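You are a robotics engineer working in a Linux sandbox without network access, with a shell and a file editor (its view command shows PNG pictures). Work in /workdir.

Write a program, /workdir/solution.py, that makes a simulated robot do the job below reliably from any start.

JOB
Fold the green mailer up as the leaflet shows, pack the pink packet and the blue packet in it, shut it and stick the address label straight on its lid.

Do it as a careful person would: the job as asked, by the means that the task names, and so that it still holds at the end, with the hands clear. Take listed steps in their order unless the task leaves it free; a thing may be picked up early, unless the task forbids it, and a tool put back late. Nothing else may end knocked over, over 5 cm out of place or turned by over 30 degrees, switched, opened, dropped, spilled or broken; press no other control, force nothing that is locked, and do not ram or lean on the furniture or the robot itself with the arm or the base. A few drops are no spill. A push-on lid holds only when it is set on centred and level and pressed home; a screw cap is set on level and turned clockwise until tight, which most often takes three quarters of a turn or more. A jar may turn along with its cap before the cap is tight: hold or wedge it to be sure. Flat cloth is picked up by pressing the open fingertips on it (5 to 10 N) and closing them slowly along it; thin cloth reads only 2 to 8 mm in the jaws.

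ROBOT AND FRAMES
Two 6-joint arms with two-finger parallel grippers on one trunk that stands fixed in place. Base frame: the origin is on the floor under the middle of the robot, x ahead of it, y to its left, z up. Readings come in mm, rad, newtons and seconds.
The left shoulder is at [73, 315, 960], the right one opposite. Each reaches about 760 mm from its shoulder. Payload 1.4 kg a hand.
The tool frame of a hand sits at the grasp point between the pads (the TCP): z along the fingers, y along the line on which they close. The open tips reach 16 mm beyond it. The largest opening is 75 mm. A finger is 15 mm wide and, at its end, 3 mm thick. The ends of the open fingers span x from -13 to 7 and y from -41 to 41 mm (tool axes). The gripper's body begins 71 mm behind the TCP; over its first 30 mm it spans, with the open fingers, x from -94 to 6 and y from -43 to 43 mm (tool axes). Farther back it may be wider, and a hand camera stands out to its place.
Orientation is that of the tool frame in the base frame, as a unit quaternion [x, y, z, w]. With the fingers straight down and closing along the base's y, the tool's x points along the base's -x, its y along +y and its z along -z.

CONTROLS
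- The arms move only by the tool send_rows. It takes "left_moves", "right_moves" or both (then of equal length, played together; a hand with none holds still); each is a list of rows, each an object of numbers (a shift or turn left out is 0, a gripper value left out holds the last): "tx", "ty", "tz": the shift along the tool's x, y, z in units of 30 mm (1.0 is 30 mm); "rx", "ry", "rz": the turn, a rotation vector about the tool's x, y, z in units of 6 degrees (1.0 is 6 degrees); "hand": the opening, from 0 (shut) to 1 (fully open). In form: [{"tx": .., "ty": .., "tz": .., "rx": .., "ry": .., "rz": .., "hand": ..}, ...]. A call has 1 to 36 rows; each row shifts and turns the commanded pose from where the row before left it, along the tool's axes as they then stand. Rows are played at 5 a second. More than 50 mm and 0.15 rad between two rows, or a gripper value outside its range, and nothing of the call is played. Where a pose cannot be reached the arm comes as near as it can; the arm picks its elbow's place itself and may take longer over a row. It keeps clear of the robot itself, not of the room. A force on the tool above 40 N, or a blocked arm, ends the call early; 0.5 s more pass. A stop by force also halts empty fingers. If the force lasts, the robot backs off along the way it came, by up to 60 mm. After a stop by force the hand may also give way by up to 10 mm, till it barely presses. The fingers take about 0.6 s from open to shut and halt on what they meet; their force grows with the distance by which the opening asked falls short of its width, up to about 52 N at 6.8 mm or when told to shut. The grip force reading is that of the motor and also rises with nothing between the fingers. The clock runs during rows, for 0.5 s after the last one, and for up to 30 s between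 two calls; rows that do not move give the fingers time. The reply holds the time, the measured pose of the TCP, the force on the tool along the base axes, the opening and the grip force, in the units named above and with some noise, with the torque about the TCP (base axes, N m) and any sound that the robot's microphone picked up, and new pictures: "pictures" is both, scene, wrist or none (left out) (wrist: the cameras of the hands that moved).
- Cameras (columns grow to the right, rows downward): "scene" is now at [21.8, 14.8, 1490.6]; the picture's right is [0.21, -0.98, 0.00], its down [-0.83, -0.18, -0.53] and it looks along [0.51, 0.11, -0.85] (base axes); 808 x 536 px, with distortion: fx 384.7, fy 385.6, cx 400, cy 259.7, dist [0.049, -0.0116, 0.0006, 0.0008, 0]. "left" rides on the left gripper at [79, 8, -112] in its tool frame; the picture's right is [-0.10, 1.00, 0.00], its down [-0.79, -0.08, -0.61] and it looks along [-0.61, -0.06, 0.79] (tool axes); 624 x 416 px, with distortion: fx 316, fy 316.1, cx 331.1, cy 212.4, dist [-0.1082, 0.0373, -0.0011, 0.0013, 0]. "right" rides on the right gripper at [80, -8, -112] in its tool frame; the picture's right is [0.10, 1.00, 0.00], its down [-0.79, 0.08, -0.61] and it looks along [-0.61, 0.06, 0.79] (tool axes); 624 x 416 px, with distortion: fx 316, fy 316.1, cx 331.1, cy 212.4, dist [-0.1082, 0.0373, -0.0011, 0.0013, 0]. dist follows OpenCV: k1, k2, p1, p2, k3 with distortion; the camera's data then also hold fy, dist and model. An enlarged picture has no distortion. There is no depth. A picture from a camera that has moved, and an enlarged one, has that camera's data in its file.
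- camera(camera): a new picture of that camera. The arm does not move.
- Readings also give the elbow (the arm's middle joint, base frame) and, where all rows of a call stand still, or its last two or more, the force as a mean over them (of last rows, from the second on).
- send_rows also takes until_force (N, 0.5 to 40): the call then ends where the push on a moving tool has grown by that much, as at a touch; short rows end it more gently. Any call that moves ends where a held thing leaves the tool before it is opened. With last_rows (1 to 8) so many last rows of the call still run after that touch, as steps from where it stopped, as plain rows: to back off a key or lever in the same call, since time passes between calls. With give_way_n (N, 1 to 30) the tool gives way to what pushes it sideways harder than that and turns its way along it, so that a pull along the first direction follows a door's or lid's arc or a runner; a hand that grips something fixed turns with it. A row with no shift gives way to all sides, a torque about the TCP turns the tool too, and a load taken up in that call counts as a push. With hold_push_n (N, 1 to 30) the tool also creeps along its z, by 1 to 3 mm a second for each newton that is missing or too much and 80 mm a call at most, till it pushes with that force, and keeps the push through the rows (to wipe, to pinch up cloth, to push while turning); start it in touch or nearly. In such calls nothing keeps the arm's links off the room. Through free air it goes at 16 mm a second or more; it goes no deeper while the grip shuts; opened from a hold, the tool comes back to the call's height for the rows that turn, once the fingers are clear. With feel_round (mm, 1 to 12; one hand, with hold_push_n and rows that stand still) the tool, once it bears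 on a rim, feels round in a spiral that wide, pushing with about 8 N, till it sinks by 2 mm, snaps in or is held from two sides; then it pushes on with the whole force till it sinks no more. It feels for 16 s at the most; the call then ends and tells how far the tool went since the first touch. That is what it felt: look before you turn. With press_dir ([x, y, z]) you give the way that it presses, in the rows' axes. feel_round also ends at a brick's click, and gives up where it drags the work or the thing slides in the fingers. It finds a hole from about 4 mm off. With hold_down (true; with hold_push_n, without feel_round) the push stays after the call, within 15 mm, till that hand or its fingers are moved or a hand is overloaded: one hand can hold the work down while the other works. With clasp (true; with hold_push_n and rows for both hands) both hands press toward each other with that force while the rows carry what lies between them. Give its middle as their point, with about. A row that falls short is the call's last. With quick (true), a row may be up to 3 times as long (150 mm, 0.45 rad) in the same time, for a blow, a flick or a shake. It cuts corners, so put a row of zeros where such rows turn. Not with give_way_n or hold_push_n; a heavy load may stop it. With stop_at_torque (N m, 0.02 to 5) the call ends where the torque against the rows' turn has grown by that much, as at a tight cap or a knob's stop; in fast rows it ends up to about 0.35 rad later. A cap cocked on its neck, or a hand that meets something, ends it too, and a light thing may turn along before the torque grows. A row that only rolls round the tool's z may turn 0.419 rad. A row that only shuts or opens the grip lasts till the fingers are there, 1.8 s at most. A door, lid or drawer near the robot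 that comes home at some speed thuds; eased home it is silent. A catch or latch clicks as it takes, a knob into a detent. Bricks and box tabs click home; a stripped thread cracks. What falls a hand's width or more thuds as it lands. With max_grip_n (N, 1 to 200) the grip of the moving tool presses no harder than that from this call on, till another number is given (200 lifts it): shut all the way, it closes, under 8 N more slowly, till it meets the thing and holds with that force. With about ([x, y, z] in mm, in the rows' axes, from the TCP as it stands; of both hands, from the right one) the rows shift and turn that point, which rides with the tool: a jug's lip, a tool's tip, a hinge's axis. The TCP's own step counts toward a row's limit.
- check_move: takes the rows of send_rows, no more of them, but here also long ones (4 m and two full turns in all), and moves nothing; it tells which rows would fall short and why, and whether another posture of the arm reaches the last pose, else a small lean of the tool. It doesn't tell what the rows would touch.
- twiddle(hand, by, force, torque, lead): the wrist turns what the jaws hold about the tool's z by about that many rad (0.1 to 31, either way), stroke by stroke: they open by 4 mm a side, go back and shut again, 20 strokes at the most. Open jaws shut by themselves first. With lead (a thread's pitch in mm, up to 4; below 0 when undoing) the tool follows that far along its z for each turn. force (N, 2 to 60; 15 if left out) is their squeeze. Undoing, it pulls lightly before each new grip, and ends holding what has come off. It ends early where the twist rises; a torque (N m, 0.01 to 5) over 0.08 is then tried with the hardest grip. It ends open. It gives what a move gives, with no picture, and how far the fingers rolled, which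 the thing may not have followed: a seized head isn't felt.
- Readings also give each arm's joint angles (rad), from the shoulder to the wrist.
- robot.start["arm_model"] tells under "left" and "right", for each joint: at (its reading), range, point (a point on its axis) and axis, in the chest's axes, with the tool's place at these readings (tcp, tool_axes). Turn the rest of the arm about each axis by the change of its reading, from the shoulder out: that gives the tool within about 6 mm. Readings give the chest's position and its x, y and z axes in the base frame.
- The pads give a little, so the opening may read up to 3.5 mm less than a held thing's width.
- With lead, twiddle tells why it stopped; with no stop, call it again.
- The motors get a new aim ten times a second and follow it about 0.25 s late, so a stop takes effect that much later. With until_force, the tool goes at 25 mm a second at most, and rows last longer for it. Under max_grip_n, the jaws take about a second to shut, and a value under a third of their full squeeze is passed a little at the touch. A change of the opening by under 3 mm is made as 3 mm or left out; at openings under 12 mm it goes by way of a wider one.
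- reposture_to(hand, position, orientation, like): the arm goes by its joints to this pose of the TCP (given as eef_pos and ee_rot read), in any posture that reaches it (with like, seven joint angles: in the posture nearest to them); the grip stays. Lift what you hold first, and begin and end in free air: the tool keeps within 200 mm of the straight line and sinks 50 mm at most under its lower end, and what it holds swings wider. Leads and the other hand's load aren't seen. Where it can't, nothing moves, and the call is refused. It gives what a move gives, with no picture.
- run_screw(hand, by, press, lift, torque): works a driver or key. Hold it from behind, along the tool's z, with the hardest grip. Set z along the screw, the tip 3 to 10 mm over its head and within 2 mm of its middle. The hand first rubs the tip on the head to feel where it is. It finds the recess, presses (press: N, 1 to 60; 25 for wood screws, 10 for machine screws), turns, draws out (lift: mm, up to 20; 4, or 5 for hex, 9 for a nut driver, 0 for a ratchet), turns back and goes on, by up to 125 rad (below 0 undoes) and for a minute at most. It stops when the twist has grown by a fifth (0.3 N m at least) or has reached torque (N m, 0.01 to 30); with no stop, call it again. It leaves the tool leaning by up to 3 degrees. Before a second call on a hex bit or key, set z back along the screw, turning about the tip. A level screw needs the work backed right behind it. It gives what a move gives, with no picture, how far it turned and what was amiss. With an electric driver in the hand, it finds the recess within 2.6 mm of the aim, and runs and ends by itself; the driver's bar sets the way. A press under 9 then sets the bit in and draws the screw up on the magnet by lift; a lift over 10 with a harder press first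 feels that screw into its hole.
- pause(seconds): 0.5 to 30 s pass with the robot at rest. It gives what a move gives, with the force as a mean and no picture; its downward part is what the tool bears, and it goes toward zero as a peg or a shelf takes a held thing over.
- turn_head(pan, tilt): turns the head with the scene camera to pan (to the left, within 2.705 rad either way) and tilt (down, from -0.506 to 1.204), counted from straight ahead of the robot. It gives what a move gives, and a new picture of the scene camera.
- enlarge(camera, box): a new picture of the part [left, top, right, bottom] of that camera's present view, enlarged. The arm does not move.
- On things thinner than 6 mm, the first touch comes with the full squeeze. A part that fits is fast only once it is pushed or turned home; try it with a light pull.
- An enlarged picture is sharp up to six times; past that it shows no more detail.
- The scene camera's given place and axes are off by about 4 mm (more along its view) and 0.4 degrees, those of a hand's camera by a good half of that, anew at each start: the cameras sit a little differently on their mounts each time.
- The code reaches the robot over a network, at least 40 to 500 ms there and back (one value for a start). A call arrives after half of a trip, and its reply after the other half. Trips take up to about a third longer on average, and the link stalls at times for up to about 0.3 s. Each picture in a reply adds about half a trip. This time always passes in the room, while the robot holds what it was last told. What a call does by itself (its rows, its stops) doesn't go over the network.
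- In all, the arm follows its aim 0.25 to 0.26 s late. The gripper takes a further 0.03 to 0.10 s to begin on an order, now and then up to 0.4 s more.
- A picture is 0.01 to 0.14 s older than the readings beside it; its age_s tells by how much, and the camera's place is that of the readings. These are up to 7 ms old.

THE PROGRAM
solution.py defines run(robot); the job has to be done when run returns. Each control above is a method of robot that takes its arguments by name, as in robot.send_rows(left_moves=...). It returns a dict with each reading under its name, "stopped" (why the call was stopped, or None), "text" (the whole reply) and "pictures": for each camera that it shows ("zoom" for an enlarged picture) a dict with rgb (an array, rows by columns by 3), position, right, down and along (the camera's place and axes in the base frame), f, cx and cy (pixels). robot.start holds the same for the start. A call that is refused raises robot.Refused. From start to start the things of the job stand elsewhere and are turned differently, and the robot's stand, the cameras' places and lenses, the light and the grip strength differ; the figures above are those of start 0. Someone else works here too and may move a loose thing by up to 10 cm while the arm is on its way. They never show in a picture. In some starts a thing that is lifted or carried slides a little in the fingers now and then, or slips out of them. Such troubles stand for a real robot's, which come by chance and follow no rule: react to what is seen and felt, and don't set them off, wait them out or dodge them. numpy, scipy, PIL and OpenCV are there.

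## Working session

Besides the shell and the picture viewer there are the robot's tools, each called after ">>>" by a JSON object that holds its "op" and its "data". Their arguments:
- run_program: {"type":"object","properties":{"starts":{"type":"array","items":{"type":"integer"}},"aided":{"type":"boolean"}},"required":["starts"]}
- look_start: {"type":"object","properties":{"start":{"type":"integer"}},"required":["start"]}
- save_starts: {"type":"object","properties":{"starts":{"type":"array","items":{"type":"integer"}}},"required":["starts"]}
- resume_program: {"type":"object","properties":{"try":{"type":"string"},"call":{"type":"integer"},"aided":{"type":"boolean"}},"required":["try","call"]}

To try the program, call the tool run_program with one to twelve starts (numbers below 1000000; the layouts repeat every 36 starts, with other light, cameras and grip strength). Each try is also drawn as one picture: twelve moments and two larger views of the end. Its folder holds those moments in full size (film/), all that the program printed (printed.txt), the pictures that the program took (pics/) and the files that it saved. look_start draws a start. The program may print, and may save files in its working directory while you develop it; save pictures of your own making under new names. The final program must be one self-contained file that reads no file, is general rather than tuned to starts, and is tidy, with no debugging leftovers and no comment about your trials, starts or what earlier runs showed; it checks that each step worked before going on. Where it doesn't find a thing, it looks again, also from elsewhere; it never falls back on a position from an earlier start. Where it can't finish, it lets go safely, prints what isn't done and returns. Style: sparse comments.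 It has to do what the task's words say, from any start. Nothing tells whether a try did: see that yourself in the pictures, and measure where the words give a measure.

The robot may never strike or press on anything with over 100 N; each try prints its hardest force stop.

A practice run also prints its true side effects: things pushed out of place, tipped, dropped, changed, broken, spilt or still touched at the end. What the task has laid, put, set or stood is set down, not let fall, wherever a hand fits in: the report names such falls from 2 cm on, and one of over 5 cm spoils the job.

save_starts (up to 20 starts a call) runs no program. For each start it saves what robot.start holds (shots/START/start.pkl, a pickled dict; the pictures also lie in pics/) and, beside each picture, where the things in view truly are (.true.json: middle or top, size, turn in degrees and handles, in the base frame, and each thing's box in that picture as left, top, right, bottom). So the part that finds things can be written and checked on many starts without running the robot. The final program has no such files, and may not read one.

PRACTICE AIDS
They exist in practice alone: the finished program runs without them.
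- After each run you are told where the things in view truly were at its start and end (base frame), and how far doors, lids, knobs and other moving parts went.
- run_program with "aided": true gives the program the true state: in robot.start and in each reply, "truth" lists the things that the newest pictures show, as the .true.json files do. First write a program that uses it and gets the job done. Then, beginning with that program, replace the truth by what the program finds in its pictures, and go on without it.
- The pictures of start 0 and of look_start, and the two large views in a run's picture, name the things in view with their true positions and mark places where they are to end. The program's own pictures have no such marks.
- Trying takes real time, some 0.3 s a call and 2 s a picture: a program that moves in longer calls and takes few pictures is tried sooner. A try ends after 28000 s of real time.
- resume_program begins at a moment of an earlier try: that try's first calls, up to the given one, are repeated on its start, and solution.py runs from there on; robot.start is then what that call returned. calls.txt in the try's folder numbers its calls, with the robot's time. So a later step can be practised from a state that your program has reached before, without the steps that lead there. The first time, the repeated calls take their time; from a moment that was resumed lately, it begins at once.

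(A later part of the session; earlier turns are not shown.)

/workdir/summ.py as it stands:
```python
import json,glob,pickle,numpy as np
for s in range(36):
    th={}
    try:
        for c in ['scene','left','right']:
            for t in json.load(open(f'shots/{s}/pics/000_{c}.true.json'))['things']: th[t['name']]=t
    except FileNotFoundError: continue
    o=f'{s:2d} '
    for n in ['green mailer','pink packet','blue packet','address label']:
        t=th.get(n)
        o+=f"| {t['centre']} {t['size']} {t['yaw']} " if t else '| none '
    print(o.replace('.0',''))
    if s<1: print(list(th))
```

```bash
cd /workdir && ls runs | tail -50 | tr '\n' ' '; ls runs/042_start25 runs/042_start25/film; ls pics start0/pics shots/25 shots/25/pics; cat last.sh dry.py mont.py; cat runs/042_start25/log.txt | cut -c1-220 | head -60
```

```text
002_start1 004_start0 005_start25 006_start25 006_start61 007_start25 008_start25 009_start25 010_start25 011_start25 012_start25 013_start25 014_start25 015_start25 016_start25 017_start25 018_start25 019_start25 020_start25 021_start25 022_start25 023_start25 024_start25 025_start25 026_start25 027_start25 028_start25 029_start25 030_start25 031_start25 032_start2 032_start25 032_start47 033_start25 034_start25 035_start25 036_start25 037_start25 038_start25 039_start25 040_start25 041_start25 042_start25 runs/042_start25:
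calls.txt
ck_back.pkl
ck_end.pkl
ck_over.pkl
film
film.png
log.txt
pics
printed.txt
rec.pkl
s000_lifted.png
s001_in.png
s002_up.png
s003_rest.png
s004_again.png
s005_top.png
s006_free.png
solution.py

runs/042_start25/film:
00_130s.png
01_130s.png
02_146s.png
03_148s.png
04_156s.png
05_157s.png
06_175s.png
07_186s.png
08_196s.png
09_217s.png
10_223s.png
11_223s.png
pics:

shots/25:
pics
start.pkl

shots/25/pics:
000_left.json
000_left.png
000_left.true.json
000_right.json
000_right.png
000_right.true.json
000_scene.json
000_scene.png
000_scene.true.json

start0/pics:
000_left.json
000_left.png
000_right.json
000_right.png
000_scene.json
000_scene.png
ls -dt runs/*/ | head -${1:-1} | tail -1
"""dry.py [out.png]: runs solution.py's stages on a kinematic stand-in; reports reach / clearances, draws marked poses."""
import sys,pickle,numpy as np,cv2,os
from scipy.spatial import ConvexHull,cKDTree
G={'__name__':'sol'}; exec(open('/workdir/solution.py').read(),G); globals().update({k:v for k,v in G.items() if k not in('__name__',)})
def box(x0,x1,y0,y1,z0,z1): return np.array([[x,y,z] for x in(x0,x1) for y in(y0,y1) for z in(z0,z1)],float)
def cyl(p,q,r):
    p,q=np.array(p,float),np.array(q,float); d=unit(q-p); a=unit(np.cross(d,[.3,.5,.8])); c=np.cross(d,a)
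    return np.array([e+r*(np.cos(t)*a+np.sin(t)*c) for e in(p,q) for t in np.arange(12)*np.pi/6])
def pieces(a,q,grip):
    T=a.true_pose(q); o=grip*37.5; P={}
    for s in(1,-1): P['finger%+d'%s]=np.array([[x,s*(o+y),14.5] for x in(-5,6.5) for y in(0,2.5)]+[[x,s*(o+y),z] for x in(-89,24) for y in(0,30) for z in(-50,)]+[[x,s*(o+y),-68] for x in(-89,10) for y in(0,30)])
    P['body']=box(-94,10,-43,43,-101,-68); P['motor']=cyl([-44,0,-100],[-44,0,-200],35)
    P['camera']=box(62,102,-22+8*a.side,22+8*a.side,-135,-100); P['bracket']=box(-10,70,-8,8,-140,-125)
    P={k:apply(T,v) for k,v in P.items()}
    j=apply(a.base,a.links(q+a.offset)[1]); P['wrist']=cyl(j[2],j[3],42); P['fore']=cyl(j[1],j[2],42)
    return P
def cloud(V,n=150):
    h=ConvexHull(V); tri=V[h.simplices]; ar=np.linalg.norm(np.cross(tri[:,1]-tri[:,0],tri[:,2]-tri[:,0]),axis=1)
    r=np.random.default_rng(0); k=r.choice(len(tri),n,p=ar/ar.sum()); w=r.dirichlet([.5,.5,.5],n)
    return np.r_[V,np.einsum('ij,ijk->ik',w,tri[k])],h.equations
def sep(A,Bq): return (A@Bq[:,:3].T+Bq[:,3]).max(1).min()
def panel_clouds(B,ang):
    out={}
    for n,T in folded(ang).items():
        o=np.array(PANELS[n][3],float); lo,hi=o.min(0),o.max(0)
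        g=np.array([(u,v) for u in np.arange(lo[0],hi[0],5) for v in np.arange(lo[1],hi[1],5) if cv2.pointPolygonTest(o.astype(np.float32),(u,v),False)>=0])
        e=np.concatenate([np.linspace(p,q,int(np.linalg.norm(q-p)/3)+2) for p,q in zip(o,np.roll(o,1,0))])
        p=np.r_[g.reshape(-1,2),e]; out[n]=apply(B@T,np.c_[p,np.full(len(p),1.5)])
    return out
SHOTS=[]; WORST={}
def draw(b,tag):
    B=getattr(b,'B',None); ang=getattr(b,'angles',{}); polys=[]
    for n,T in folded(ang).items():
        o=np.array(PANELS[n][3],float); polys.append((apply(B@T,np.c_[o,np.full(len(o),1.5)]),(70,170,70)))
    for a,col in zip(b.arms,((200,140,90),(90,140,220))):
        for k,V in pieces(a,a.aim,a.grip).items():
            if k=='fore': continue
            h=ConvexHull(V)
            for s,e in zip(h.simplices,h.equations): polys.append((V[s],tuple(float(c*(.65+.35*e[:3]@[-.4,.3,.85])) for c in col)))
    ims=[]
    for right,up in(((0,-1,0),(1,0,0)),((0,-1,0),(0,0,1)),((1,0,0),(0,0,1))):
        right,up=np.array(right),np.array(up); near=np.cross(right,up); im=np.full((330,400,3),245,np.uint8); c=B[:3,3]+[30,0,110]
        for V,col in sorted(polys,key=lambda p:(p[0]@near).mean()):
            p=np.c_[200+(V-c)@right*.8,190-(V-c)@up*.8].round().astype(np.int32); cv2.fillPoly(im,[p],col)
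            if len(V)>3: cv2.polylines(im,[p],True,(0,70,0),2)
        ims.append(im)
    cv2.putText(ims[0],tag,(4,16),0,.55,(0,0,0)); SHOTS.append(np.hstack(ims))
def report(b,tag,*arms):
    B=getattr(b,'B',None); s=f'{tag}: '+' '.join(f'{k}={v[0]:.2f}({v[1]})' if k.startswith('slack') else f'{k}={v[0]:.0f}({v[1]})' for k,v in WORST.items()); WORST.clear()
    if B is not None and hasattr(b,'angles'):
        pc=panel_clouds(B,b.angles)
        for a in b.arms:
            for k,V in pieces(a,a.aim,a.grip).items():
                eq=ConvexHull(V).equations
                for n,p in pc.items():
                    d=sep(p,eq)-1.5
                    if d<4 and not(k.startswith('finger') and n=='base'): s+=f' [{a.name[0]}.{k}~{n}:{d:.0f}]'.replace("'","")
    print(s)
    if B is not None and any(tag.startswith(w) for w in sys.argv[1:]): draw(b,tag)
def worst(k,v,who):
    if k not in WORST or v<WORST[k][0]: WORST[k]=(v,who)
def play(self,paths,grips=None,leads=None,**o):
    st=self.parted(paths,grips or{},leads or{}); n=len(next(iter(st.values())))
    for i in range(n):
        for a,qs in paths.items():
            r=self.rows(a,[st[a][i]])[0]; a.q=a.aim; a.opening=a.grip*75
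            d=30*np.linalg.norm([r['tx'],r['ty'],r['tz']]); t=np.radians(6)*np.linalg.norm([r['rx'],r['ry'],r['rz']])
            if d>49 or t>.147: print('ROW TOO LONG',d,t)
            q=a.aim+a.lead; sl=np.minimum(q-Q_LOW,Q_HIGH-q); sl[2]=min(sl[2],q[2]-.4); worst('slack'+a.name[0].upper(),sl.min(),sl.argmin()+1)
        if i%2 and i<n-1: continue
        P=[pieces(a,a.aim,a.grip) for a in self.arms]
        for a,p in zip(self.arms,P):
            for k,V in p.items():
                worst('table',V[6 if k.startswith('finger') and 0 else 0:,2].min()-740 if not k.startswith('finger') else V[8//2:,2].min()-740,a.name[0]+'.'+k)
                m=V[(V[:,2]<910)&(V[:,2]>840)&(abs(V[:,1])<470)]
                if len(m): worst('plate',m[:,0].min()-160,a.name[0]+'.'+k)
        for lead in(0,1):
            P=[pieces(a,a.aim+lead*a.lead,a.grip) for a in self.arms]
            for k1,V1 in P[0].items():
                for k2,V2 in P[1].items():
                    if np.linalg.norm(V1.mean(0)-V2.mean(0))>260: continue
                    (c1,e1),(c2,e2)=cloud(V1,60),cloud(V2,60); worst('hands',min(sep(c1,e2),sep(c2,e1)),k1+'/'+k2)
    return True
class Fake:
    start=pickle.load(open('/workdir/shots/25/start.pkl','rb')); Refused=Exception
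    def __getattr__(s,n): return lambda **k:s.start
G['Body'].play=play; G['Body'].settle=lambda *a,**k:None
G['show']=report; G['snap']=lambda *a,**k:{'truth':[]}; G['log']=lambda *a:None; G['checkpoint']=lambda b,n:report(b,'== '+n); G['DRY']=True
G['true_blank']=lambda b:b.B
G['checkpoint']=lambda b,n:report(b,'== '+n)
os.chdir('/workdir/tmp')
try: G['run'](Fake())
finally:
    if SHOTS: cv2.imwrite('/workdir/tmp/a.png',np.vstack(SHOTS))
import sys,cv2,numpy as np,os
def mont(files,out,cols=3,w=620,gain=1.0,crop=None):
    ims=[]
    for f in files:
        im=cv2.imread(f)
        if crop: im=im[crop[1]:crop[3],crop[0]:crop[2]]
        h=int(w*im.shape[0]/im.shape[1]) if not ims else ims[0].shape[0]
        im=cv2.resize(im,(w,h),interpolation=cv2.INTER_AREA if w<im.shape[1] else cv2.INTER_CUBIC)
        if gain!=1: im=(255*(im/255.)**(1/gain)).astype(np.uint8)
        cv2.putText(im,os.path.basename(f)[:-4],(4,14),0,.5,(0,255,255),1); ims.append(im)
    while len(ims)%cols: ims.append(ims[0]*0)
    cv2.imwrite(out,np.vstack([np.hstack(ims[i:i+cols]) for i in range(0,len(ims),cols)]))
if __name__=='__main__':
    import argparse
    p=argparse.ArgumentParser(); p.add_argument('files',nargs='+'); p.add_argument('-o',default='tmp/a.png'); p.add_argument('-c',type=int,default=3); p.add_argument('-w',type=int,default=520); p.add_argument('-g',type=float,default=1.4); p.add_argument('--crop',type=int,nargs=4)
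    a=p.parse_args(); mont(a.files,a.o,a.c,a.w,a.g,a.crop)
pinch right t 137.8 tip [361.8 -38.5 769.9] err [-0.9 -0.3 -0.6] F [-1.8 -0.8  0.6] X [-0.2  0.   0.2] open 2.2  
   lifted [414.0, -1.0, 828.0] -76.0 tilt 18 fwal=82.1 rfear=-0.9 lfear=-1.0 bwal=0.7
in left t 143.7 tip [495.8  82.3 792.9] err [ 0.4  6.2 -4.5] F [ 2.7  1.5 -1.6] X [ 0.6 -2.4 -0.3] open 73.9  
   in [413.0, -11.0, 827.0] -78.0 tilt 19 fwal=82.7 llwin=1.1 rfear=-0.9 bwal=1.3 lowal=-3.9 lid=1.3 lwtop=-1.0 lfear=-1.0 liwal=-0.6
blank [413.0, -11.0, 762.0] -77.0
== ck back call 90 t 148.1 real 32
pin right t 156.4 tip [403.  -64.7 743.1] err [-1.7 -0.2 -1.5] F [-0.1  2.4 21.7] X [  0.2   0.7 -22.9] open 0.0  
blank [415.0, -10.0, 745.0] -77.0
  arc38 lag 17.7 rho 49.8 ax -15.3 F 2.4 extra 3.5
  arc38 lag 6.4 rho 49.7 ax -13.6 F 2.4 extra 4.7
  arc38 lag 4.1 rho 49.2 ax -13.8 F 2.4 extra 5.0
  arc50 lag 7.7 rho 48.4 ax -15.6 F 2.8 extra 5.0
  arc50 lag 7.6 rho 48.3 ax -15.8 F 2.8 extra 5.0
  arc50 lag 7.6 rho 48.3 ax -15.8 F 2.8 extra 5.0
  arc62 lag 9.1 rho 42.2 ax -19.7 F 3.2 extra 5.0
  arc62 lag 8.7 rho 41.9 ax -19.8 F 3.2 extra 5.0
  arc62 lag 8.6 rho 41.5 ax -19.9 F 3.2 extra 5.0
  arc76 lag -4.3 rho 32.0 ax -23.8 F 3.6 extra 4.4
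  arc88 lag -6.3 rho 29.5 ax -25.1 F 4.0 extra 3.5
  arc98 lag -4.6 rho 31.1 ax -26.4 F 4.3 extra 2.9
   up [402.0, -15.0, 741.0] -72.0 tilt 0 lbear=25.8 rfear=-0.8 fwal=81.9 llwin=-5.0 rwtop=1.0 rbear=1.2 bwal=55.7
   rest [411.0, -17.0, 743.0] -78.0 tilt 1 lbear=19.4 rfear=-0.8 fwal=81.9 llwin=-0.7 bwal=24.1 rwtop=1.0 lid=-0.9 rbear=1.2
== ck over call 118 t 176.1 real 77
pin right t 183.6 tip [ 435.9 -187.   737.7] err [ -4.5 -10.3  -5.4] F [-3.7  9.6 28. ] X [ 0.7 -0.5 -8.3] open 44.8  
again left t 185.6 tip [519.4 102.  765.9] err [ 9.1 19.4 -5.3] F [ 2.4  5.8 -0.7] X [ 1.1 -7.5 -1.3] open 0.0  
   again [415.0, -11.0, 744.0] -81.0 tilt 1 lbear=14.0 llwin=-0.6 rowal=1.4 rfear=-1.2 bwal=20.3 rbear=1.2 lid=-0.8
  arc48 lag 13.2 rho 71.8 ax -15.3 F 0.0 extra 2.4
  arc48 lag 1.5 rho 67.3 ax -9.6 F 0.0 extra 2.7
  arc62 lag -0.7 rho 64.0 ax -9.6 F 0.9 extra 2.6
  arc76 lag -13.7 rho 52.9 ax -5.6 F 2.2 extra 0.2
  arc90 lag -16.2 rho 49.2 ax -6.9 F 3.4 extra -2.5
  arc104 lag -11.9 rho 45.3 ax -7.6 F 4.5 extra -4.3
  arc116 lag -2.1 rho 42.7 ax -9.1 F 5.0 extra -4.6
  arc126 lag 1.4 rho 40.3 ax -11.0 F 5.4 extra -4.4
  arc135 lag -7.2 rho 39.7 ax -14.4 F 5.8 extra -5.0
  arc142 lag -6.2 rho 38.1 ax -15.0 F 6.1 extra -5.0
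   top [387.0, -22.0, 762.0] -72.0 tilt 9 riwal=2.9 rwtop=3.4 lbear=51.4 rowal=2.2 rfear=-1.2 bwal=19.6 rbear=1.2
out left t 220.5 tip [461.2 156.6 818.5] err [-1.5 -0.5 -2.6] F [-0.5 -0.1 -1.4] X [0.4 0.5 1.2] open 0.0  
   free [403.0, -16.0, 758.0] -76.0 tilt 16 rfear=-1.2 lbear=27.9 rbear=1.2 lfear=-0.9
blank [403.0, -16.0, 758.0] -76.0
== ck end call 145 t 223.0 real 164
```

View /workdir/start0/pics/000_scene.png

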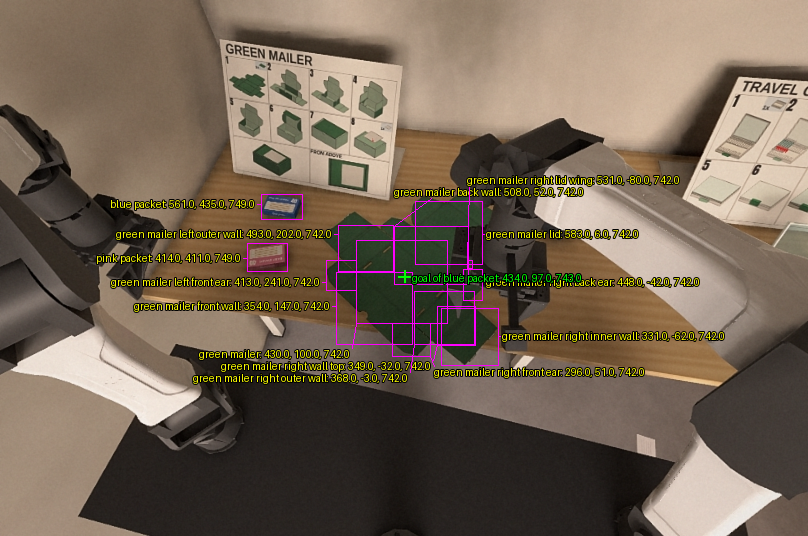

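```bash
cd /workdir && python3 summ.py | cut -c1-170; cat tmp/maps.py; cat > solution.py <<'E'
import time
def run(robot):
    t=time.time(); robot.pause(seconds=10); print(round(t%10000), round(time.time()%10000))
E
```

```text
 0 | [430, 100, 742] [176, 118, 3] -122 | [414, 411, 749] [82, 50, 18] 113 | [561, 435, 749] [82, 50, 18] -86 | [653, -192, 815] [100, 92, 0] -121 
['green mailer', 'pink packet', 'green mailer inside', 'blue packet', 'address label', 'green mailer right inner wall', 'green mailer right wall top', 'green mailer right
 1 | [377, -92, 741] [176, 118, 3] -89 | [364, 213, 749] [82, 50, 18] -16 | [454, 333, 749] [82, 50, 18] 12 | [414, -404, 815] [100, 92, 0] -73 
 2 | [411, -113, 741] [176, 118, 3] -120 | [587, 105, 749] [82, 50, 18] 84 | [511, 258, 749] [82, 50, 18] 47 | [604, -450, 815] [100, 92, 0] -104 
 3 | [419, -120, 742] [176, 118, 3] -89 | [240, 92, 749] [82, 50, 18] 17 | [358, 181, 749] [82, 50, 18] -41 | [419, -448, 815] [100, 92, 0] -70 
 4 | [508, -123, 742] [176, 118, 3] 8 | [577, 227, 749] [82, 50, 18] -63 | [428, 245, 749] [82, 50, 18] -33 | [441, -462, 815] [100, 92, 0] -72 
 5 | [364, -8, 742] [176, 118, 3] -2 | [286, 386, 749] [82, 50, 18] 111 | [451, 397, 749] [82, 50, 18] -107 | [395, -253, 815] [100, 92, 0] -109 
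 6 | [439, 66, 742] [176, 118, 3] -87 | [293, 384, 749] [82, 50, 18] 34 | [441, 268, 752] [82, 50, 18] -117 | [540, -277, 815] [100, 92, 0] -57 
 7 | [484, -113, 742] [176, 118, 3] -120 | [351, 186, 749] [82, 50, 18] 98 | [498, 286, 749] [82, 50, 18] -90 | [427, -411, 815] [100, 92, 0] -98 
 8 | [350, -8, 741] [176, 118, 3] -91 | [356, 340, 749] [82, 50, 18] 138 | [517, 209, 749] [82, 50, 18] -39 | [591, -331, 815] [100, 92, 0] -93 
 9 | [321, -78, 741] [176, 118, 3] -73 | [318, 300, 749] [82, 50, 18] -88 | [428, 393, 749] [82, 50, 18] -37 | [453, -270, 815] [100, 92, 0] -115 
10 | [396, -167, 742] [176, 118, 3] 30 | [372, 278, 749] [82, 50, 18] -53 | [493, 213, 749] [82, 50, 18] -2 | [415, -412, 815] [100, 92, 0] -71 
11 | [291, -127, 741] [176, 118, 3] -124 | [425, 162, 749] [82, 50, 18] -113 | [298, 149, 749] [82, 50, 18] 90 | [215, -498, 815] [100, 92, 0] -83 
12 | [393, -107, 741] [176, 118, 3] -57 | [340, 386, 749] [82, 50, 18] 166 | [467, 262, 749] [82, 50, 18] -14 | [540, -362, 815] [100, 92, 0] -64 
13 | [262, 51, 741] [176, 118, 3] -90 | [260, 275, 752] [82, 50, 18] 151 | [402, 276, 749] [82, 50, 18] -61 | [490, -376, 815] [100, 92, 0] -70 
14 | [402, -167, 741] [176, 118, 3] -131 | [444, 182, 749] [82, 50, 18] -141 | [542, 79, 749] [82, 50, 18] -20 | [424, -445, 815] [100, 92, 0] -135 
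15 | [414, -119, 742] [176, 118, 3] 53 | [300, 194, 749] [82, 50, 18] 147 | [453, 172, 749] [82, 50, 18] -168 | [555, -394, 815] [100, 92, 0] -60 
16 | [422, 19, 741] [176, 118, 3] -101 | [418, 415, 749] [82, 50, 18] -9 | [523, 308, 749] [82, 50, 18] -142 | [390, -309, 815] [100, 92, 0] -78 
17 | [441, 16, 742] [176, 118, 3] 132 | [265, 335, 749] [82, 50, 18] -41 | [391, 377, 749] [82, 50, 18] 142 | [431, -332, 815] [100, 92, 0] -67 
18 | [437, 10, 742] [176, 118, 3] 1 | [276, 454, 749] [82, 50, 18] 28 | [403, 393, 749] [82, 50, 18] 63 | [455, -195, 815] [100, 92, 0] -95 
19 | [478, -121, 742] [176, 118, 3] 3 | [407, 319, 749] [82, 50, 18] -148 | [544, 274, 749] [82, 50, 18] -17 | [436, -360, 815] [100, 92, 0] -90 
20 | [292, 103, 742] [176, 118, 3] -93 | [502, 311, 749] [82, 50, 18] -19 | [245, 272, 752] [82, 50, 18] -2 | [327, -263, 815] [100, 92, 0] -113 
21 | [555, -184, 742] [176, 118, 3] 38 | [433, 166, 749] [82, 50, 18] -124 | [454, 323, 749] [82, 50, 18] 146 | [636, -414, 815] [100, 92, 0] -119 
22 | [258, -178, 741] [176, 118, 3] -97 | [263, 212, 749] [82, 50, 18] -2 | [482, 59, 749] [82, 50, 18] 129 | [331, -516, 815] [100, 92, 0] -100 
23 | [412, -130, 741] [176, 118, 3] -128 | [411, 222, 749] [82, 50, 18] 30 | [531, 218, 749] [82, 50, 18] 109 | [544, -412, 815] [100, 92, 0] -113 
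24 | [436, -132, 741] [176, 118, 3] -105 | [416, 154, 749] [82, 50, 18] 43 | [543, 253, 749] [82, 50, 18] 24 | [624, -416, 815] [100, 92, 0] -122 
25 | [390, -9, 742] [176, 118, 3] -90 | [367, 291, 749] [82, 50, 18] -114 | [596, 221, 749] [82, 50, 18] 99 | [543, -362, 815] [100, 92, 0] -86 
26 | [477, -65, 741] [176, 118, 3] -118 | [556, 313, 749] [82, 50, 18] 113 | [649, 197, 749] [82, 50, 18] -134 | [544, -396, 815] [100, 92, 0] -82 
27 | [535, -111, 742] [176, 118, 3] 85 | [475, 291, 749] [82, 50, 18] 174 | [516, 187, 749] [82, 50, 18] -34 | [389, -369, 815] [100, 92, 0] -124 
28 | [376, 46, 741] [176, 118, 3] -101 | [546, 224, 749] [82, 50, 18] 124 | [393, 351, 749] [82, 50, 18] -81 | [507, -321, 815] [100, 92, 0] -119 
29 | [466, -84, 741] [176, 118, 3] -117 | [374, 210, 749] [82, 50, 18] -122 | [562, 274, 749] [82, 50, 18] -114 | [440, -447, 815] [100, 92, 0] -71 
30 | [384, -34, 742] [176, 118, 3] 133 | [333, 243, 749] [82, 50, 18] 161 | [494, 350, 749] [82, 50, 18] -51 | [523, -282, 815] [100, 92, 0] -130 
31 | [408, 77, 741] [176, 118, 3] -127 | [470, 357, 749] [82, 50, 18] 62 | [572, 190, 752] [82, 50, 18] -88 | [466, -357, 815] [100, 92, 0] -72 
32 | [431, -192, 742] [176, 118, 3] 30 | [280, 202, 749] [82, 50, 18] -103 | [328, 321, 749] [82, 50, 18] 37 | [401, -422, 815] [100, 92, 0] -69 
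33 | [397, 99, 742] [176, 118, 3] -124 | [346, 318, 749] [82, 50, 18] 11 | [521, 385, 749] [82, 50, 18] -151 | [403, -238, 815] [100, 92, 0] -99 
34 | [450, 72, 742] [176, 118, 3] -129 | [327, 400, 749] [82, 50, 18] 59 | [487, 391, 749] [82, 50, 18] 136 | [394, -340, 815] [100, 92, 0] -71 
35 | [446, -103, 742] [176, 118, 3] -125 | [461, 283, 749] [82, 50, 18] -135 | [608, 197, 749] [82, 50, 18] -55 | [456, -352, 815] [100, 92, 0] -121 
import sys; sys.path.insert(0,'/workdir')
from rect import load,project
exec(open('src/core.py').read()); exec(open('src/blank.py').read())
import json
X,Y,YAW=map(float,sys.argv[1:4]); ims=[]; k=.25
for s in range(int(sys.argv[4]),int(sys.argv[5])):
    c=load(f'shots/{s}/pics/000_scene')
    xs=np.arange(950,100,-1/k); ys=np.arange(680,-600,-1/k); P=np.stack(np.meshgrid(xs,ys,[740.],indexing='ij'),-1)[:,:,0]
    p=project(c,P.reshape(-1,3)).reshape(len(xs),len(ys),2).astype(np.float32)
    im=cv2.remap(c['rgb'],p[...,0],p[...,1],cv2.INTER_LINEAR)[:,:,::-1]; im=(255*(im/255.)**.7).astype(np.uint8).copy()
    px=lambda q:np.c_[(680-q[:,1])*k,(950-q[:,0])*k].round().astype(np.int32)
    B=frame(rot_z(math.radians(YAW)),[X,Y,740])
    for n,(_,_,_,o) in PANELS.items(): cv2.polylines(im,[px(apply(B,np.c_[o,np.zeros(len(o))]))],True,(255,255,0),1)
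    th={t['name']:t for cam in('scene','left','right') for t in json.load(open(f'shots/{s}/pics/000_{cam}.true.json'))['things']}
    t=th['address label']; F=frame(rot_z(math.radians(t['yaw'])),t['centre'])
    cv2.polylines(im,[px(apply(F,[[-60,-22,0],[60,-22,0],[60,96,0],[-60,96,0]]))],True,(0,0,255),1)
    cv2.putText(im,str(s),(3,14),0,.5,(0,255,255),2); ims.append(im)
cv2.imwrite('tmp/a.png',np.vstack([np.hstack(ims[i:i+5]) for i in range(0,len(ims)-4,5)]))
```

>>> {"op": "run_program", "data": {"starts": [25,26,27,28]}}

```text
start 25: the program ran to its end; ended at 11 s after 1 calls; force stops 0; side effects: none; picture: runs/043_start25/film.png
truly, at the start (base frame, mm): green mailer middle [390.0, -9.0, 742.0], turned -90.0 degrees; pink packet middle [367.0, 291.0, 749.0], turned -114.0 degrees; green mailer inside top [394.0, -9.0, 743.0], turned -90.0 degrees; blue packet middle [596.0, 221.0, 749.0], turned 99.0 degrees; address label middle [543.0, -362.0, 815.0], turned -86.0 degrees; green mailer right front ear middle [301.0, -120.0, 742.0], turned to -0.0 degrees (shut 90.0, open 0.0); green mailer right outer wall middle [390.0, -129.0, 742.0], turned to 0.0 degrees (shut 90.0, open 0.0); green mailer right wall top middle [390.0, -163.0, 742.0], turned to -0.0 degrees (shut 90.0, open 0.0); green mailer right inner wall middle [390.0, -198.0, 742.0], turned to -0.0 degrees (shut 90.0, open 0.0); green mailer front wall middle [300.0, -9.0, 742.0], turned to -0.0 degrees (shut 90.0, open 0.0); green mailer left front ear middle [301.0, 102.0, 742.0], turned to 0.0 degrees (shut 90.0, open 0.0); green mailer right back ear middle [479.0, -120.0, 742.0], turned to -0.0 degrees (shut 90.0, open 0.0); green mailer left wall top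 middle [390.0, 146.0, 742.0], turned to -0.0 degrees (shut 90.0, open 0.0); green mailer left outer wall middle [390.0, 111.0, 742.0], turned to 0.0 degrees (shut 90.0, open 0.0); green mailer left inner wall middle [390.0, 181.0, 742.0], turned to -0.0 degrees (shut 90.0, open 0.0); green mailer back wall middle [481.0, -8.0, 742.0], turned to -0.1 degrees (shut 90.0, open 0.0)
truly, at the end (base frame, mm): green mailer middle [390.0, -9.0, 742.0], turned -90.0 degrees; pink packet middle [367.0, 291.0, 749.0], turned -114.0 degrees; green mailer inside top [394.0, -9.0, 743.0], turned -90.0 degrees; blue packet middle [596.0, 221.0, 749.0], turned 99.0 degrees; address label middle [543.0, -362.0, 815.0], turned -86.0 degrees; green mailer right front ear middle [301.0, -120.0, 742.0], turned to -0.0 degrees (shut 90.0, open 0.0); green mailer right outer wall middle [390.0, -129.0, 742.0], turned to 0.0 degrees (shut 90.0, open 0.0); green mailer right wall top middle [390.0, -163.0, 742.0], turned to -0.0 degrees (shut 90.0, open 0.0); green mailer right inner wall middle [390.0, -198.0, 742.0], turned to -0.0 degrees (shut 90.0, open 0.0); green mailer front wall middle [300.0, -9.0, 742.0], turned to -0.0 degrees (shut 90.0, open 0.0); green mailer left front ear middle [301.0, 102.0, 742.0], turned to 0.0 degrees (shut 90.0, open 0.0); green mailer right back ear middle [479.0, -120.0, 742.0], turned to -0.0 degrees (shut 90.0, open 0.0); green mailer left wall top middle [390.0, 146.0, 742.0], turned to -0.0 degrees (shut 90.0, open 0.0); green mailer left outer wall middle [390.0, 111.0, 742.0], turned to 0.0 degrees (shut 90.0, open 0.0); green mailer left inner wall middle [390.0, 181.0, 742.0], turned to -0.0 degrees (shut 90.0, open 0.0); green mailer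 back wall middle [481.0, -8.0, 742.0], turned to -0.1 degrees (shut 90.0, open 0.0)
truly, parts that move: green mailer right front ear turns from 90 (shut) to 0 (open) degrees: -0 at the start, -0 to -0 on the way, -0 at the end; green mailer right outer wall turns from 90 (shut) to 0 (open) degrees: 0 at the start, 0 to 0 on the way, 0 at the end; green mailer right wall top turns from 90 (shut) to 0 (open) degrees: -0 at the start, -0 to -0 on the way, -0 at the end; green mailer right inner wall turns from 90 (shut) to 0 (open) degrees: -0 at the start, -0 to -0 on the way, -0 at the end; green mailer front wall turns from 90 (shut) to 0 (open) degrees: -0 at the start, -0 to -0 on the way, -0 at the end; green mailer left front ear turns from 90 (shut) to 0 (open) degrees: 0 at the start, 0 to 0 on the way, 0 at the end; green mailer right back ear turns from 90 (shut) to 0 (open) degrees: -0 at the start, -0 to -0 on the way, -0 at the end; green mailer left wall top turns from 90 (shut) to 0 (open) degrees: -0 at the start, -0 to -0 on the way, -0 at the end
2231 2239

start 26: the program ran to its end; ended at 11 s after 1 calls; force stops 0; side effects: none; picture: runs/043_start26/film.png
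truly, at the start (base frame, mm): green mailer middle [477.0, -65.0, 741.0], turned -118.0 degrees; pink packet middle [556.0, 313.0, 749.0], turned 113.0 degrees; green mailer inside top [481.0, -67.0, 743.0], turned -118.0 degrees; blue packet middle [649.0, 197.0, 749.0], turned -134.0 degrees; address label middle [544.0, -396.0, 815.0], turned -82.0 degrees; green mailer right wall top middle [404.0, -202.0, 741.0], turned to 0.0 degrees (shut 90.0, open 0.0); green mailer right front ear middle [346.0, -121.0, 741.0], turned to -0.0 degrees (shut 90.0, open 0.0); green mailer right inner wall middle [388.0, -232.0, 741.0], turned to 0.0 degrees (shut 90.0, open 0.0); green mailer right outer wall middle [421.0, -171.0, 741.0], turned to -0.0 degrees (shut 90.0, open 0.0); green mailer right back ear middle [503.0, -206.0, 741.0], turned to 0.0 degrees (shut 90.0, open 0.0); green mailer front wall middle [398.0, -23.0, 741.0], turned to 0.0 degrees (shut 90.0, open 0.0); green mailer back wall middle [557.0, -108.0, 741.0], turned to -0.0 degrees (shut 90.0, open 0.0); green mailer right lid wing middle [589.0, -239.0, 741.0], turned to 0.0 degrees (shut 90.0, open 0.0); green mailer left front ear middle [452.0, 75.0, 741.0], turned to -0.0 degrees (shut 90.0, open 0.0); green mailer lid middle [636.0, -150.0, 741.0], turned to -0.0 degrees (shut 90.0, open 0.0); green mailer left outer wall middle [534.0, 40.0, 741.0], turned to -0.0 degrees (shut 90.0, open 0.0)
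truly, at the end (base frame, mm): green mailer middle [477.0, -65.0, 741.0], turned -118.0 degrees; pink packet middle [556.0, 313.0, 749.0], turned 113.0 degrees; green mailer inside top [481.0, -67.0, 743.0], turned -118.0 degrees; blue packet middle [649.0, 197.0, 749.0], turned -134.0 degrees; address label middle [544.0, -396.0, 815.0], turned -82.0 degrees; green mailer right wall top middle [404.0, -202.0, 741.0], turned to 0.0 degrees (shut 90.0, open 0.0); green mailer right front ear middle [346.0, -121.0, 741.0], turned to -0.0 degrees (shut 90.0, open 0.0); green mailer right inner wall middle [388.0, -232.0, 741.0], turned to 0.0 degrees (shut 90.0, open 0.0); green mailer right outer wall middle [421.0, -171.0, 741.0], turned to -0.0 degrees (shut 90.0, open 0.0); green mailer right back ear middle [503.0, -206.0, 741.0], turned to 0.0 degrees (shut 90.0, open 0.0); green mailer front wall middle [398.0, -23.0, 741.0], turned to 0.0 degrees (shut 90.0, open 0.0); green mailer back wall middle [557.0, -108.0, 741.0], turned to -0.0 degrees (shut 90.0, open 0.0); green mailer right lid wing middle [589.0, -239.0, 741.0], turned to 0.0 degrees (shut 90.0, open 0.0); green mailer left front ear middle [452.0, 75.0, 741.0], turned to -0.0 degrees (shut 90.0, open 0.0); green mailer lid middle [636.0, -150.0, 741.0], turned to -0.0 degrees (shut 90.0, open 0.0); green mailer left outer wall middle [534.0, 40.0, 741.0], turned to -0.0 degrees (shut 90.0, open 0.0)
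truly, parts that move: green mailer right wall top turns from 90 (shut) to 0 (open) degrees: 0 at the start, 0 to 0 on the way, 0 at the end; green mailer right front ear turns from 90 (shut) to 0 (open) degrees: -0 at the start, -0 to -0 on the way, -0 at the end; green mailer right inner wall turns from 90 (shut) to 0 (open) degrees: 0 at the start, 0 to 0 on the way, 0 at the end; green mailer right outer wall turns from 90 (shut) to 0 (open) degrees: -0 at the start, -0 to -0 on the way, -0 at the end; green mailer right back ear turns from 90 (shut) to 0 (open) degrees: 0 at the start, 0 to 0 on the way, 0 at the end; green mailer front wall turns from 90 (shut) to 0 (open) degrees: 0 at the start, 0 to 0 on the way, 0 at the end; green mailer back wall turns from 90 (shut) to 0 (open) degrees: -0 at the start, -0 to -0 on the way, -0 at the end; green mailer right lid wing turns from 90 (shut) to 0 (open) degrees: 0 at the start, 0 to 0 on the way, 0 at the end
2232 2239

start 27: the program ran to its end; ended at 11 s after 1 calls; force stops 0; side effects: none; picture: runs/043_start27/film.png
truly, at the start (base frame, mm): green mailer middle [535.0, -111.0, 742.0], turned 85.0 degrees; pink packet middle [475.0, 291.0, 749.0], turned 174.0 degrees; green mailer inside top [531.0, -111.0, 743.0], turned 85.0 degrees; blue packet middle [516.0, 187.0, 749.0], turned -34.0 degrees; address label middle [389.0, -369.0, 815.0], turned -124.0 degrees; green mailer right lid wing middle [365.0, 6.0, 742.0], turned to -0.0 degrees (shut 90.0, open 0.0); green mailer left lid wing middle [346.0, -194.0, 742.0], turned to -0.0 degrees (shut 90.0, open 0.0); green mailer tuck flap middle [271.0, -86.0, 741.0], turned to 0.0 degrees (shut 90.0, open 0.0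); green mailer lid middle [356.0, -94.0, 742.0], turned to -0.0 degrees (shut 90.0, open 0.0); green mailer right back ear middle [456.0, 8.0, 742.0], turned to -0.0 degrees (shut 90.0, open 0.0); green mailer left back ear middle [436.0, -213.0, 742.0], turned to -0.0 degrees (shut 90.0, open 0.0); green mailer back wall middle [445.0, -102.0, 742.0], turned to -0.0 degrees (shut 90.0, open 0.0); green mailer right inner wall middle [552.0, 77.0, 742.0], turned to -0.0 degrees (shut 90.0, open 0.0); green mailer right wall top middle [549.0, 43.0, 742.0], turned to -0.0 degrees (shut 90.0, open 0.0); green mailer right outer wall middle [546.0, 9.0, 742.0], turned to -0.0 degrees (shut 90.0, open 0.0); label feeder middle [419.0, -390.0, 777.0], turned -124.0 degrees
truly, at the end (base frame, mm): green mailer middle [535.0, -111.0, 742.0], turned 85.0 degrees; pink packet middle [475.0, 291.0, 749.0], turned 174.0 degrees; green mailer inside top [531.0, -111.0, 743.0], turned 85.0 degrees; blue packet middle [516.0, 187.0, 749.0], turned -34.0 degrees; address label middle [389.0, -369.0, 815.0], turned -124.0 degrees; green mailer right lid wing middle [365.0, 6.0, 742.0], turned to -0.0 degrees (shut 90.0, open 0.0); green mailer left lid wing middle [346.0, -194.0, 742.0], turned to -0.0 degrees (shut 90.0, open 0.0); green mailer tuck flap middle [271.0, -86.0, 741.0], turned to 0.0 degrees (shut 90.0, open 0.0); green mailer lid middle [356.0, -94.0, 742.0], turned to -0.0 degrees (shut 90.0, open 0.0); green mailer right back ear middle [456.0, 8.0, 742.0], turned to -0.0 degrees (shut 90.0, open 0.0); green mailer left back ear middle [436.0, -213.0, 742.0], turned to -0.0 degrees (shut 90.0, open 0.0); green mailer back wall middle [445.0, -102.0, 742.0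], turned to -0.0 degrees (shut 90.0, open 0.0); green mailer right inner wall middle [552.0, 77.0, 742.0], turned to -0.0 degrees (shut 90.0, open 0.0); green mailer right wall top middle [549.0, 43.0, 742.0], turned to -0.0 degrees (shut 90.0, open 0.0); green mailer right outer wall middle [546.0, 9.0, 742.0], turned to -0.0 degrees (shut 90.0, open 0.0); label feeder middle [419.0, -390.0, 777.0], turned -124.0 degrees
truly, parts that move: green mailer right lid wing turns from 90 (shut) to 0 (open) degrees: -0 at the start, -0 to -0 on the way, -0 at the end; green mailer left lid wing turns from 90 (shut) to 0 (open) degrees: -0 at the start, -0 to -0 on the way, -0 at the end; green mailer tuck flap turns from 90 (shut) to 0 (open) degrees: 0 at the start, 0 to 0 on the way, 0 at the end; green mailer lid turns from 90 (shut) to 0 (open) degrees: -0 at the start, -0 to -0 on the way, -0 at the end; green mailer right back ear turns from 90 (shut) to 0 (open) degrees: -0 at the start, -0 to -0 on the way, -0 at the end; green mailer left back ear turns from 90 (shut) to 0 (open) degrees: -0 at the start, -0 to -0 on the way, -0 at the end; green mailer back wall turns from 90 (shut) to 0 (open) degrees: -0 at the start, -0 to -0 on the way, -0 at the end; green mailer right inner wall turns from 90 (shut) to 0 (open) degrees: -0 at the start, -0 to -0 on the way, -0 at the end
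2230 2237

start 28: the program ran to its end; ended at 11 s after 1 calls; force stops 0; side effects: none; picture: runs/043_start28/film.png
truly, at the start (base frame, mm): green mailer middle [376.0, 46.0, 741.0], turned -101.0 degrees; pink packet middle [546.0, 224.0, 749.0], turned 124.0 degrees; green mailer inside top [380.0, 45.0, 743.0], turned -101.0 degrees; blue packet middle [393.0, 351.0, 749.0], turned -81.0 degrees; address label middle [507.0, -321.0, 815.0], turned -119.0 degrees; green mailer left front ear middle [309.0, 172.0, 741.0], turned to -0.0 degrees (shut 90.0, open 0.0); green mailer left wall top middle [405.0, 198.0, 741.0], turned to 0.0 degrees (shut 90.0, open 0.0); green mailer left outer wall middle [398.0, 164.0, 741.0], turned to -0.0 degrees (shut 90.0, open 0.0); green mailer left inner wall middle [411.0, 232.0, 741.0], turned to 0.0 degrees (shut 90.0, open 0.0); green mailer right front ear middle [268.0, -47.0, 741.0], turned to -0.0 degrees (shut 90.0, open 0.0); green mailer right outer wall middle [354.0, -72.0, 741.0], turned to -0.0 degrees (shut 90.0, open 0.0); green mailer right wall top middle [347.0, -106.0, 741.0], turned to 0.0 degrees (shut 90.0, open 0.0); green mailer front wall middle [287.0, 63.0, 741.0], turned to 0.0 degrees (shut 90.0, open 0.0); green mailer right inner wall middle [341.0, -140.0, 741.0], turned to 0.0 degrees (shut 90.0, open 0.0); green mailer left back ear middle [484.0, 139.0, 741.0], turned to 0.0 degrees (shut 90.0, open 0.0); green mailer right back ear middle [443.0, -80.0, 741.0], turned to 0.0 degrees (shut 90.0, open 0.0)
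truly, at the end (base frame, mm): green mailer middle [376.0, 46.0, 741.0], turned -101.0 degrees; pink packet middle [546.0, 224.0, 749.0], turned 124.0 degrees; green mailer inside top [380.0, 45.0, 743.0], turned -101.0 degrees; blue packet middle [393.0, 351.0, 749.0], turned -81.0 degrees; address label middle [507.0, -321.0, 815.0], turned -119.0 degrees; green mailer left front ear middle [309.0, 172.0, 741.0], turned to -0.0 degrees (shut 90.0, open 0.0); green mailer left wall top middle [405.0, 198.0, 741.0], turned to 0.0 degrees (shut 90.0, open 0.0); green mailer left outer wall middle [398.0, 164.0, 741.0], turned to -0.0 degrees (shut 90.0, open 0.0); green mailer left inner wall middle [411.0, 232.0, 741.0], turned to 0.0 degrees (shut 90.0, open 0.0); green mailer right front ear middle [268.0, -47.0, 741.0], turned to -0.0 degrees (shut 90.0, open 0.0); green mailer right outer wall middle [354.0, -72.0, 741.0], turned to -0.0 degrees (shut 90.0, open 0.0); green mailer right wall top middle [347.0, -106.0, 741.0], turned to 0.0 degrees (shut 90.0, open 0.0); green mailer front wall middle [287.0, 63.0, 741.0], turned to 0.0 degrees (shut 90.0, open 0.0); green mailer right inner wall middle [341.0, -140.0, 741.0], turned to 0.0 degrees (shut 90.0, open 0.0); green mailer left back ear middle [484.0, 139.0, 741.0], turned to 0.0 degrees (shut 90.0, open 0.0); green mailer right back ear middle [443.0, -80.0, 741.0], turned to 0.0 degrees (shut 90.0, open 0.0)
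truly, parts that move: green mailer left front ear turns from 90 (shut) to 0 (open) degrees: -0 at the start, -0 to -0 on the way, -0 at the end; green mailer left wall top turns from 90 (shut) to 0 (open) degrees: 0 at the start, 0 to 0 on the way, 0 at the end; green mailer left outer wall turns from 90 (shut) to 0 (open) degrees: -0 at the start, -0 to -0 on the way, -0 at the end; green mailer left inner wall turns from 90 (shut) to 0 (open) degrees: 0 at the start, 0 to 0 on the way, 0 at the end; green mailer right front ear turns from 90 (shut) to 0 (open) degrees: -0 at the start, -0 to -0 on the way, -0 at the end; green mailer right outer wall turns from 90 (shut) to 0 (open) degrees: -0 at the start, -0 to -0 on the way, -0 at the end; green mailer right wall top turns from 90 (shut) to 0 (open) degrees: 0 at the start, 0 to 0 on the way, 0 at the end; green mailer front wall turns from 90 (shut) to 0 (open) degrees: 0 at the start, 0 to 0 on the way, 0 at the end
2231 2237
```

```bash
cd /workdir; python3 tmp/maps.py 400 30 -90 0 20; cp tmp/a.png tmp/b.png;  python3 tmp/maps.py 400 30 -90 20 35
```

```text
(no output)
```

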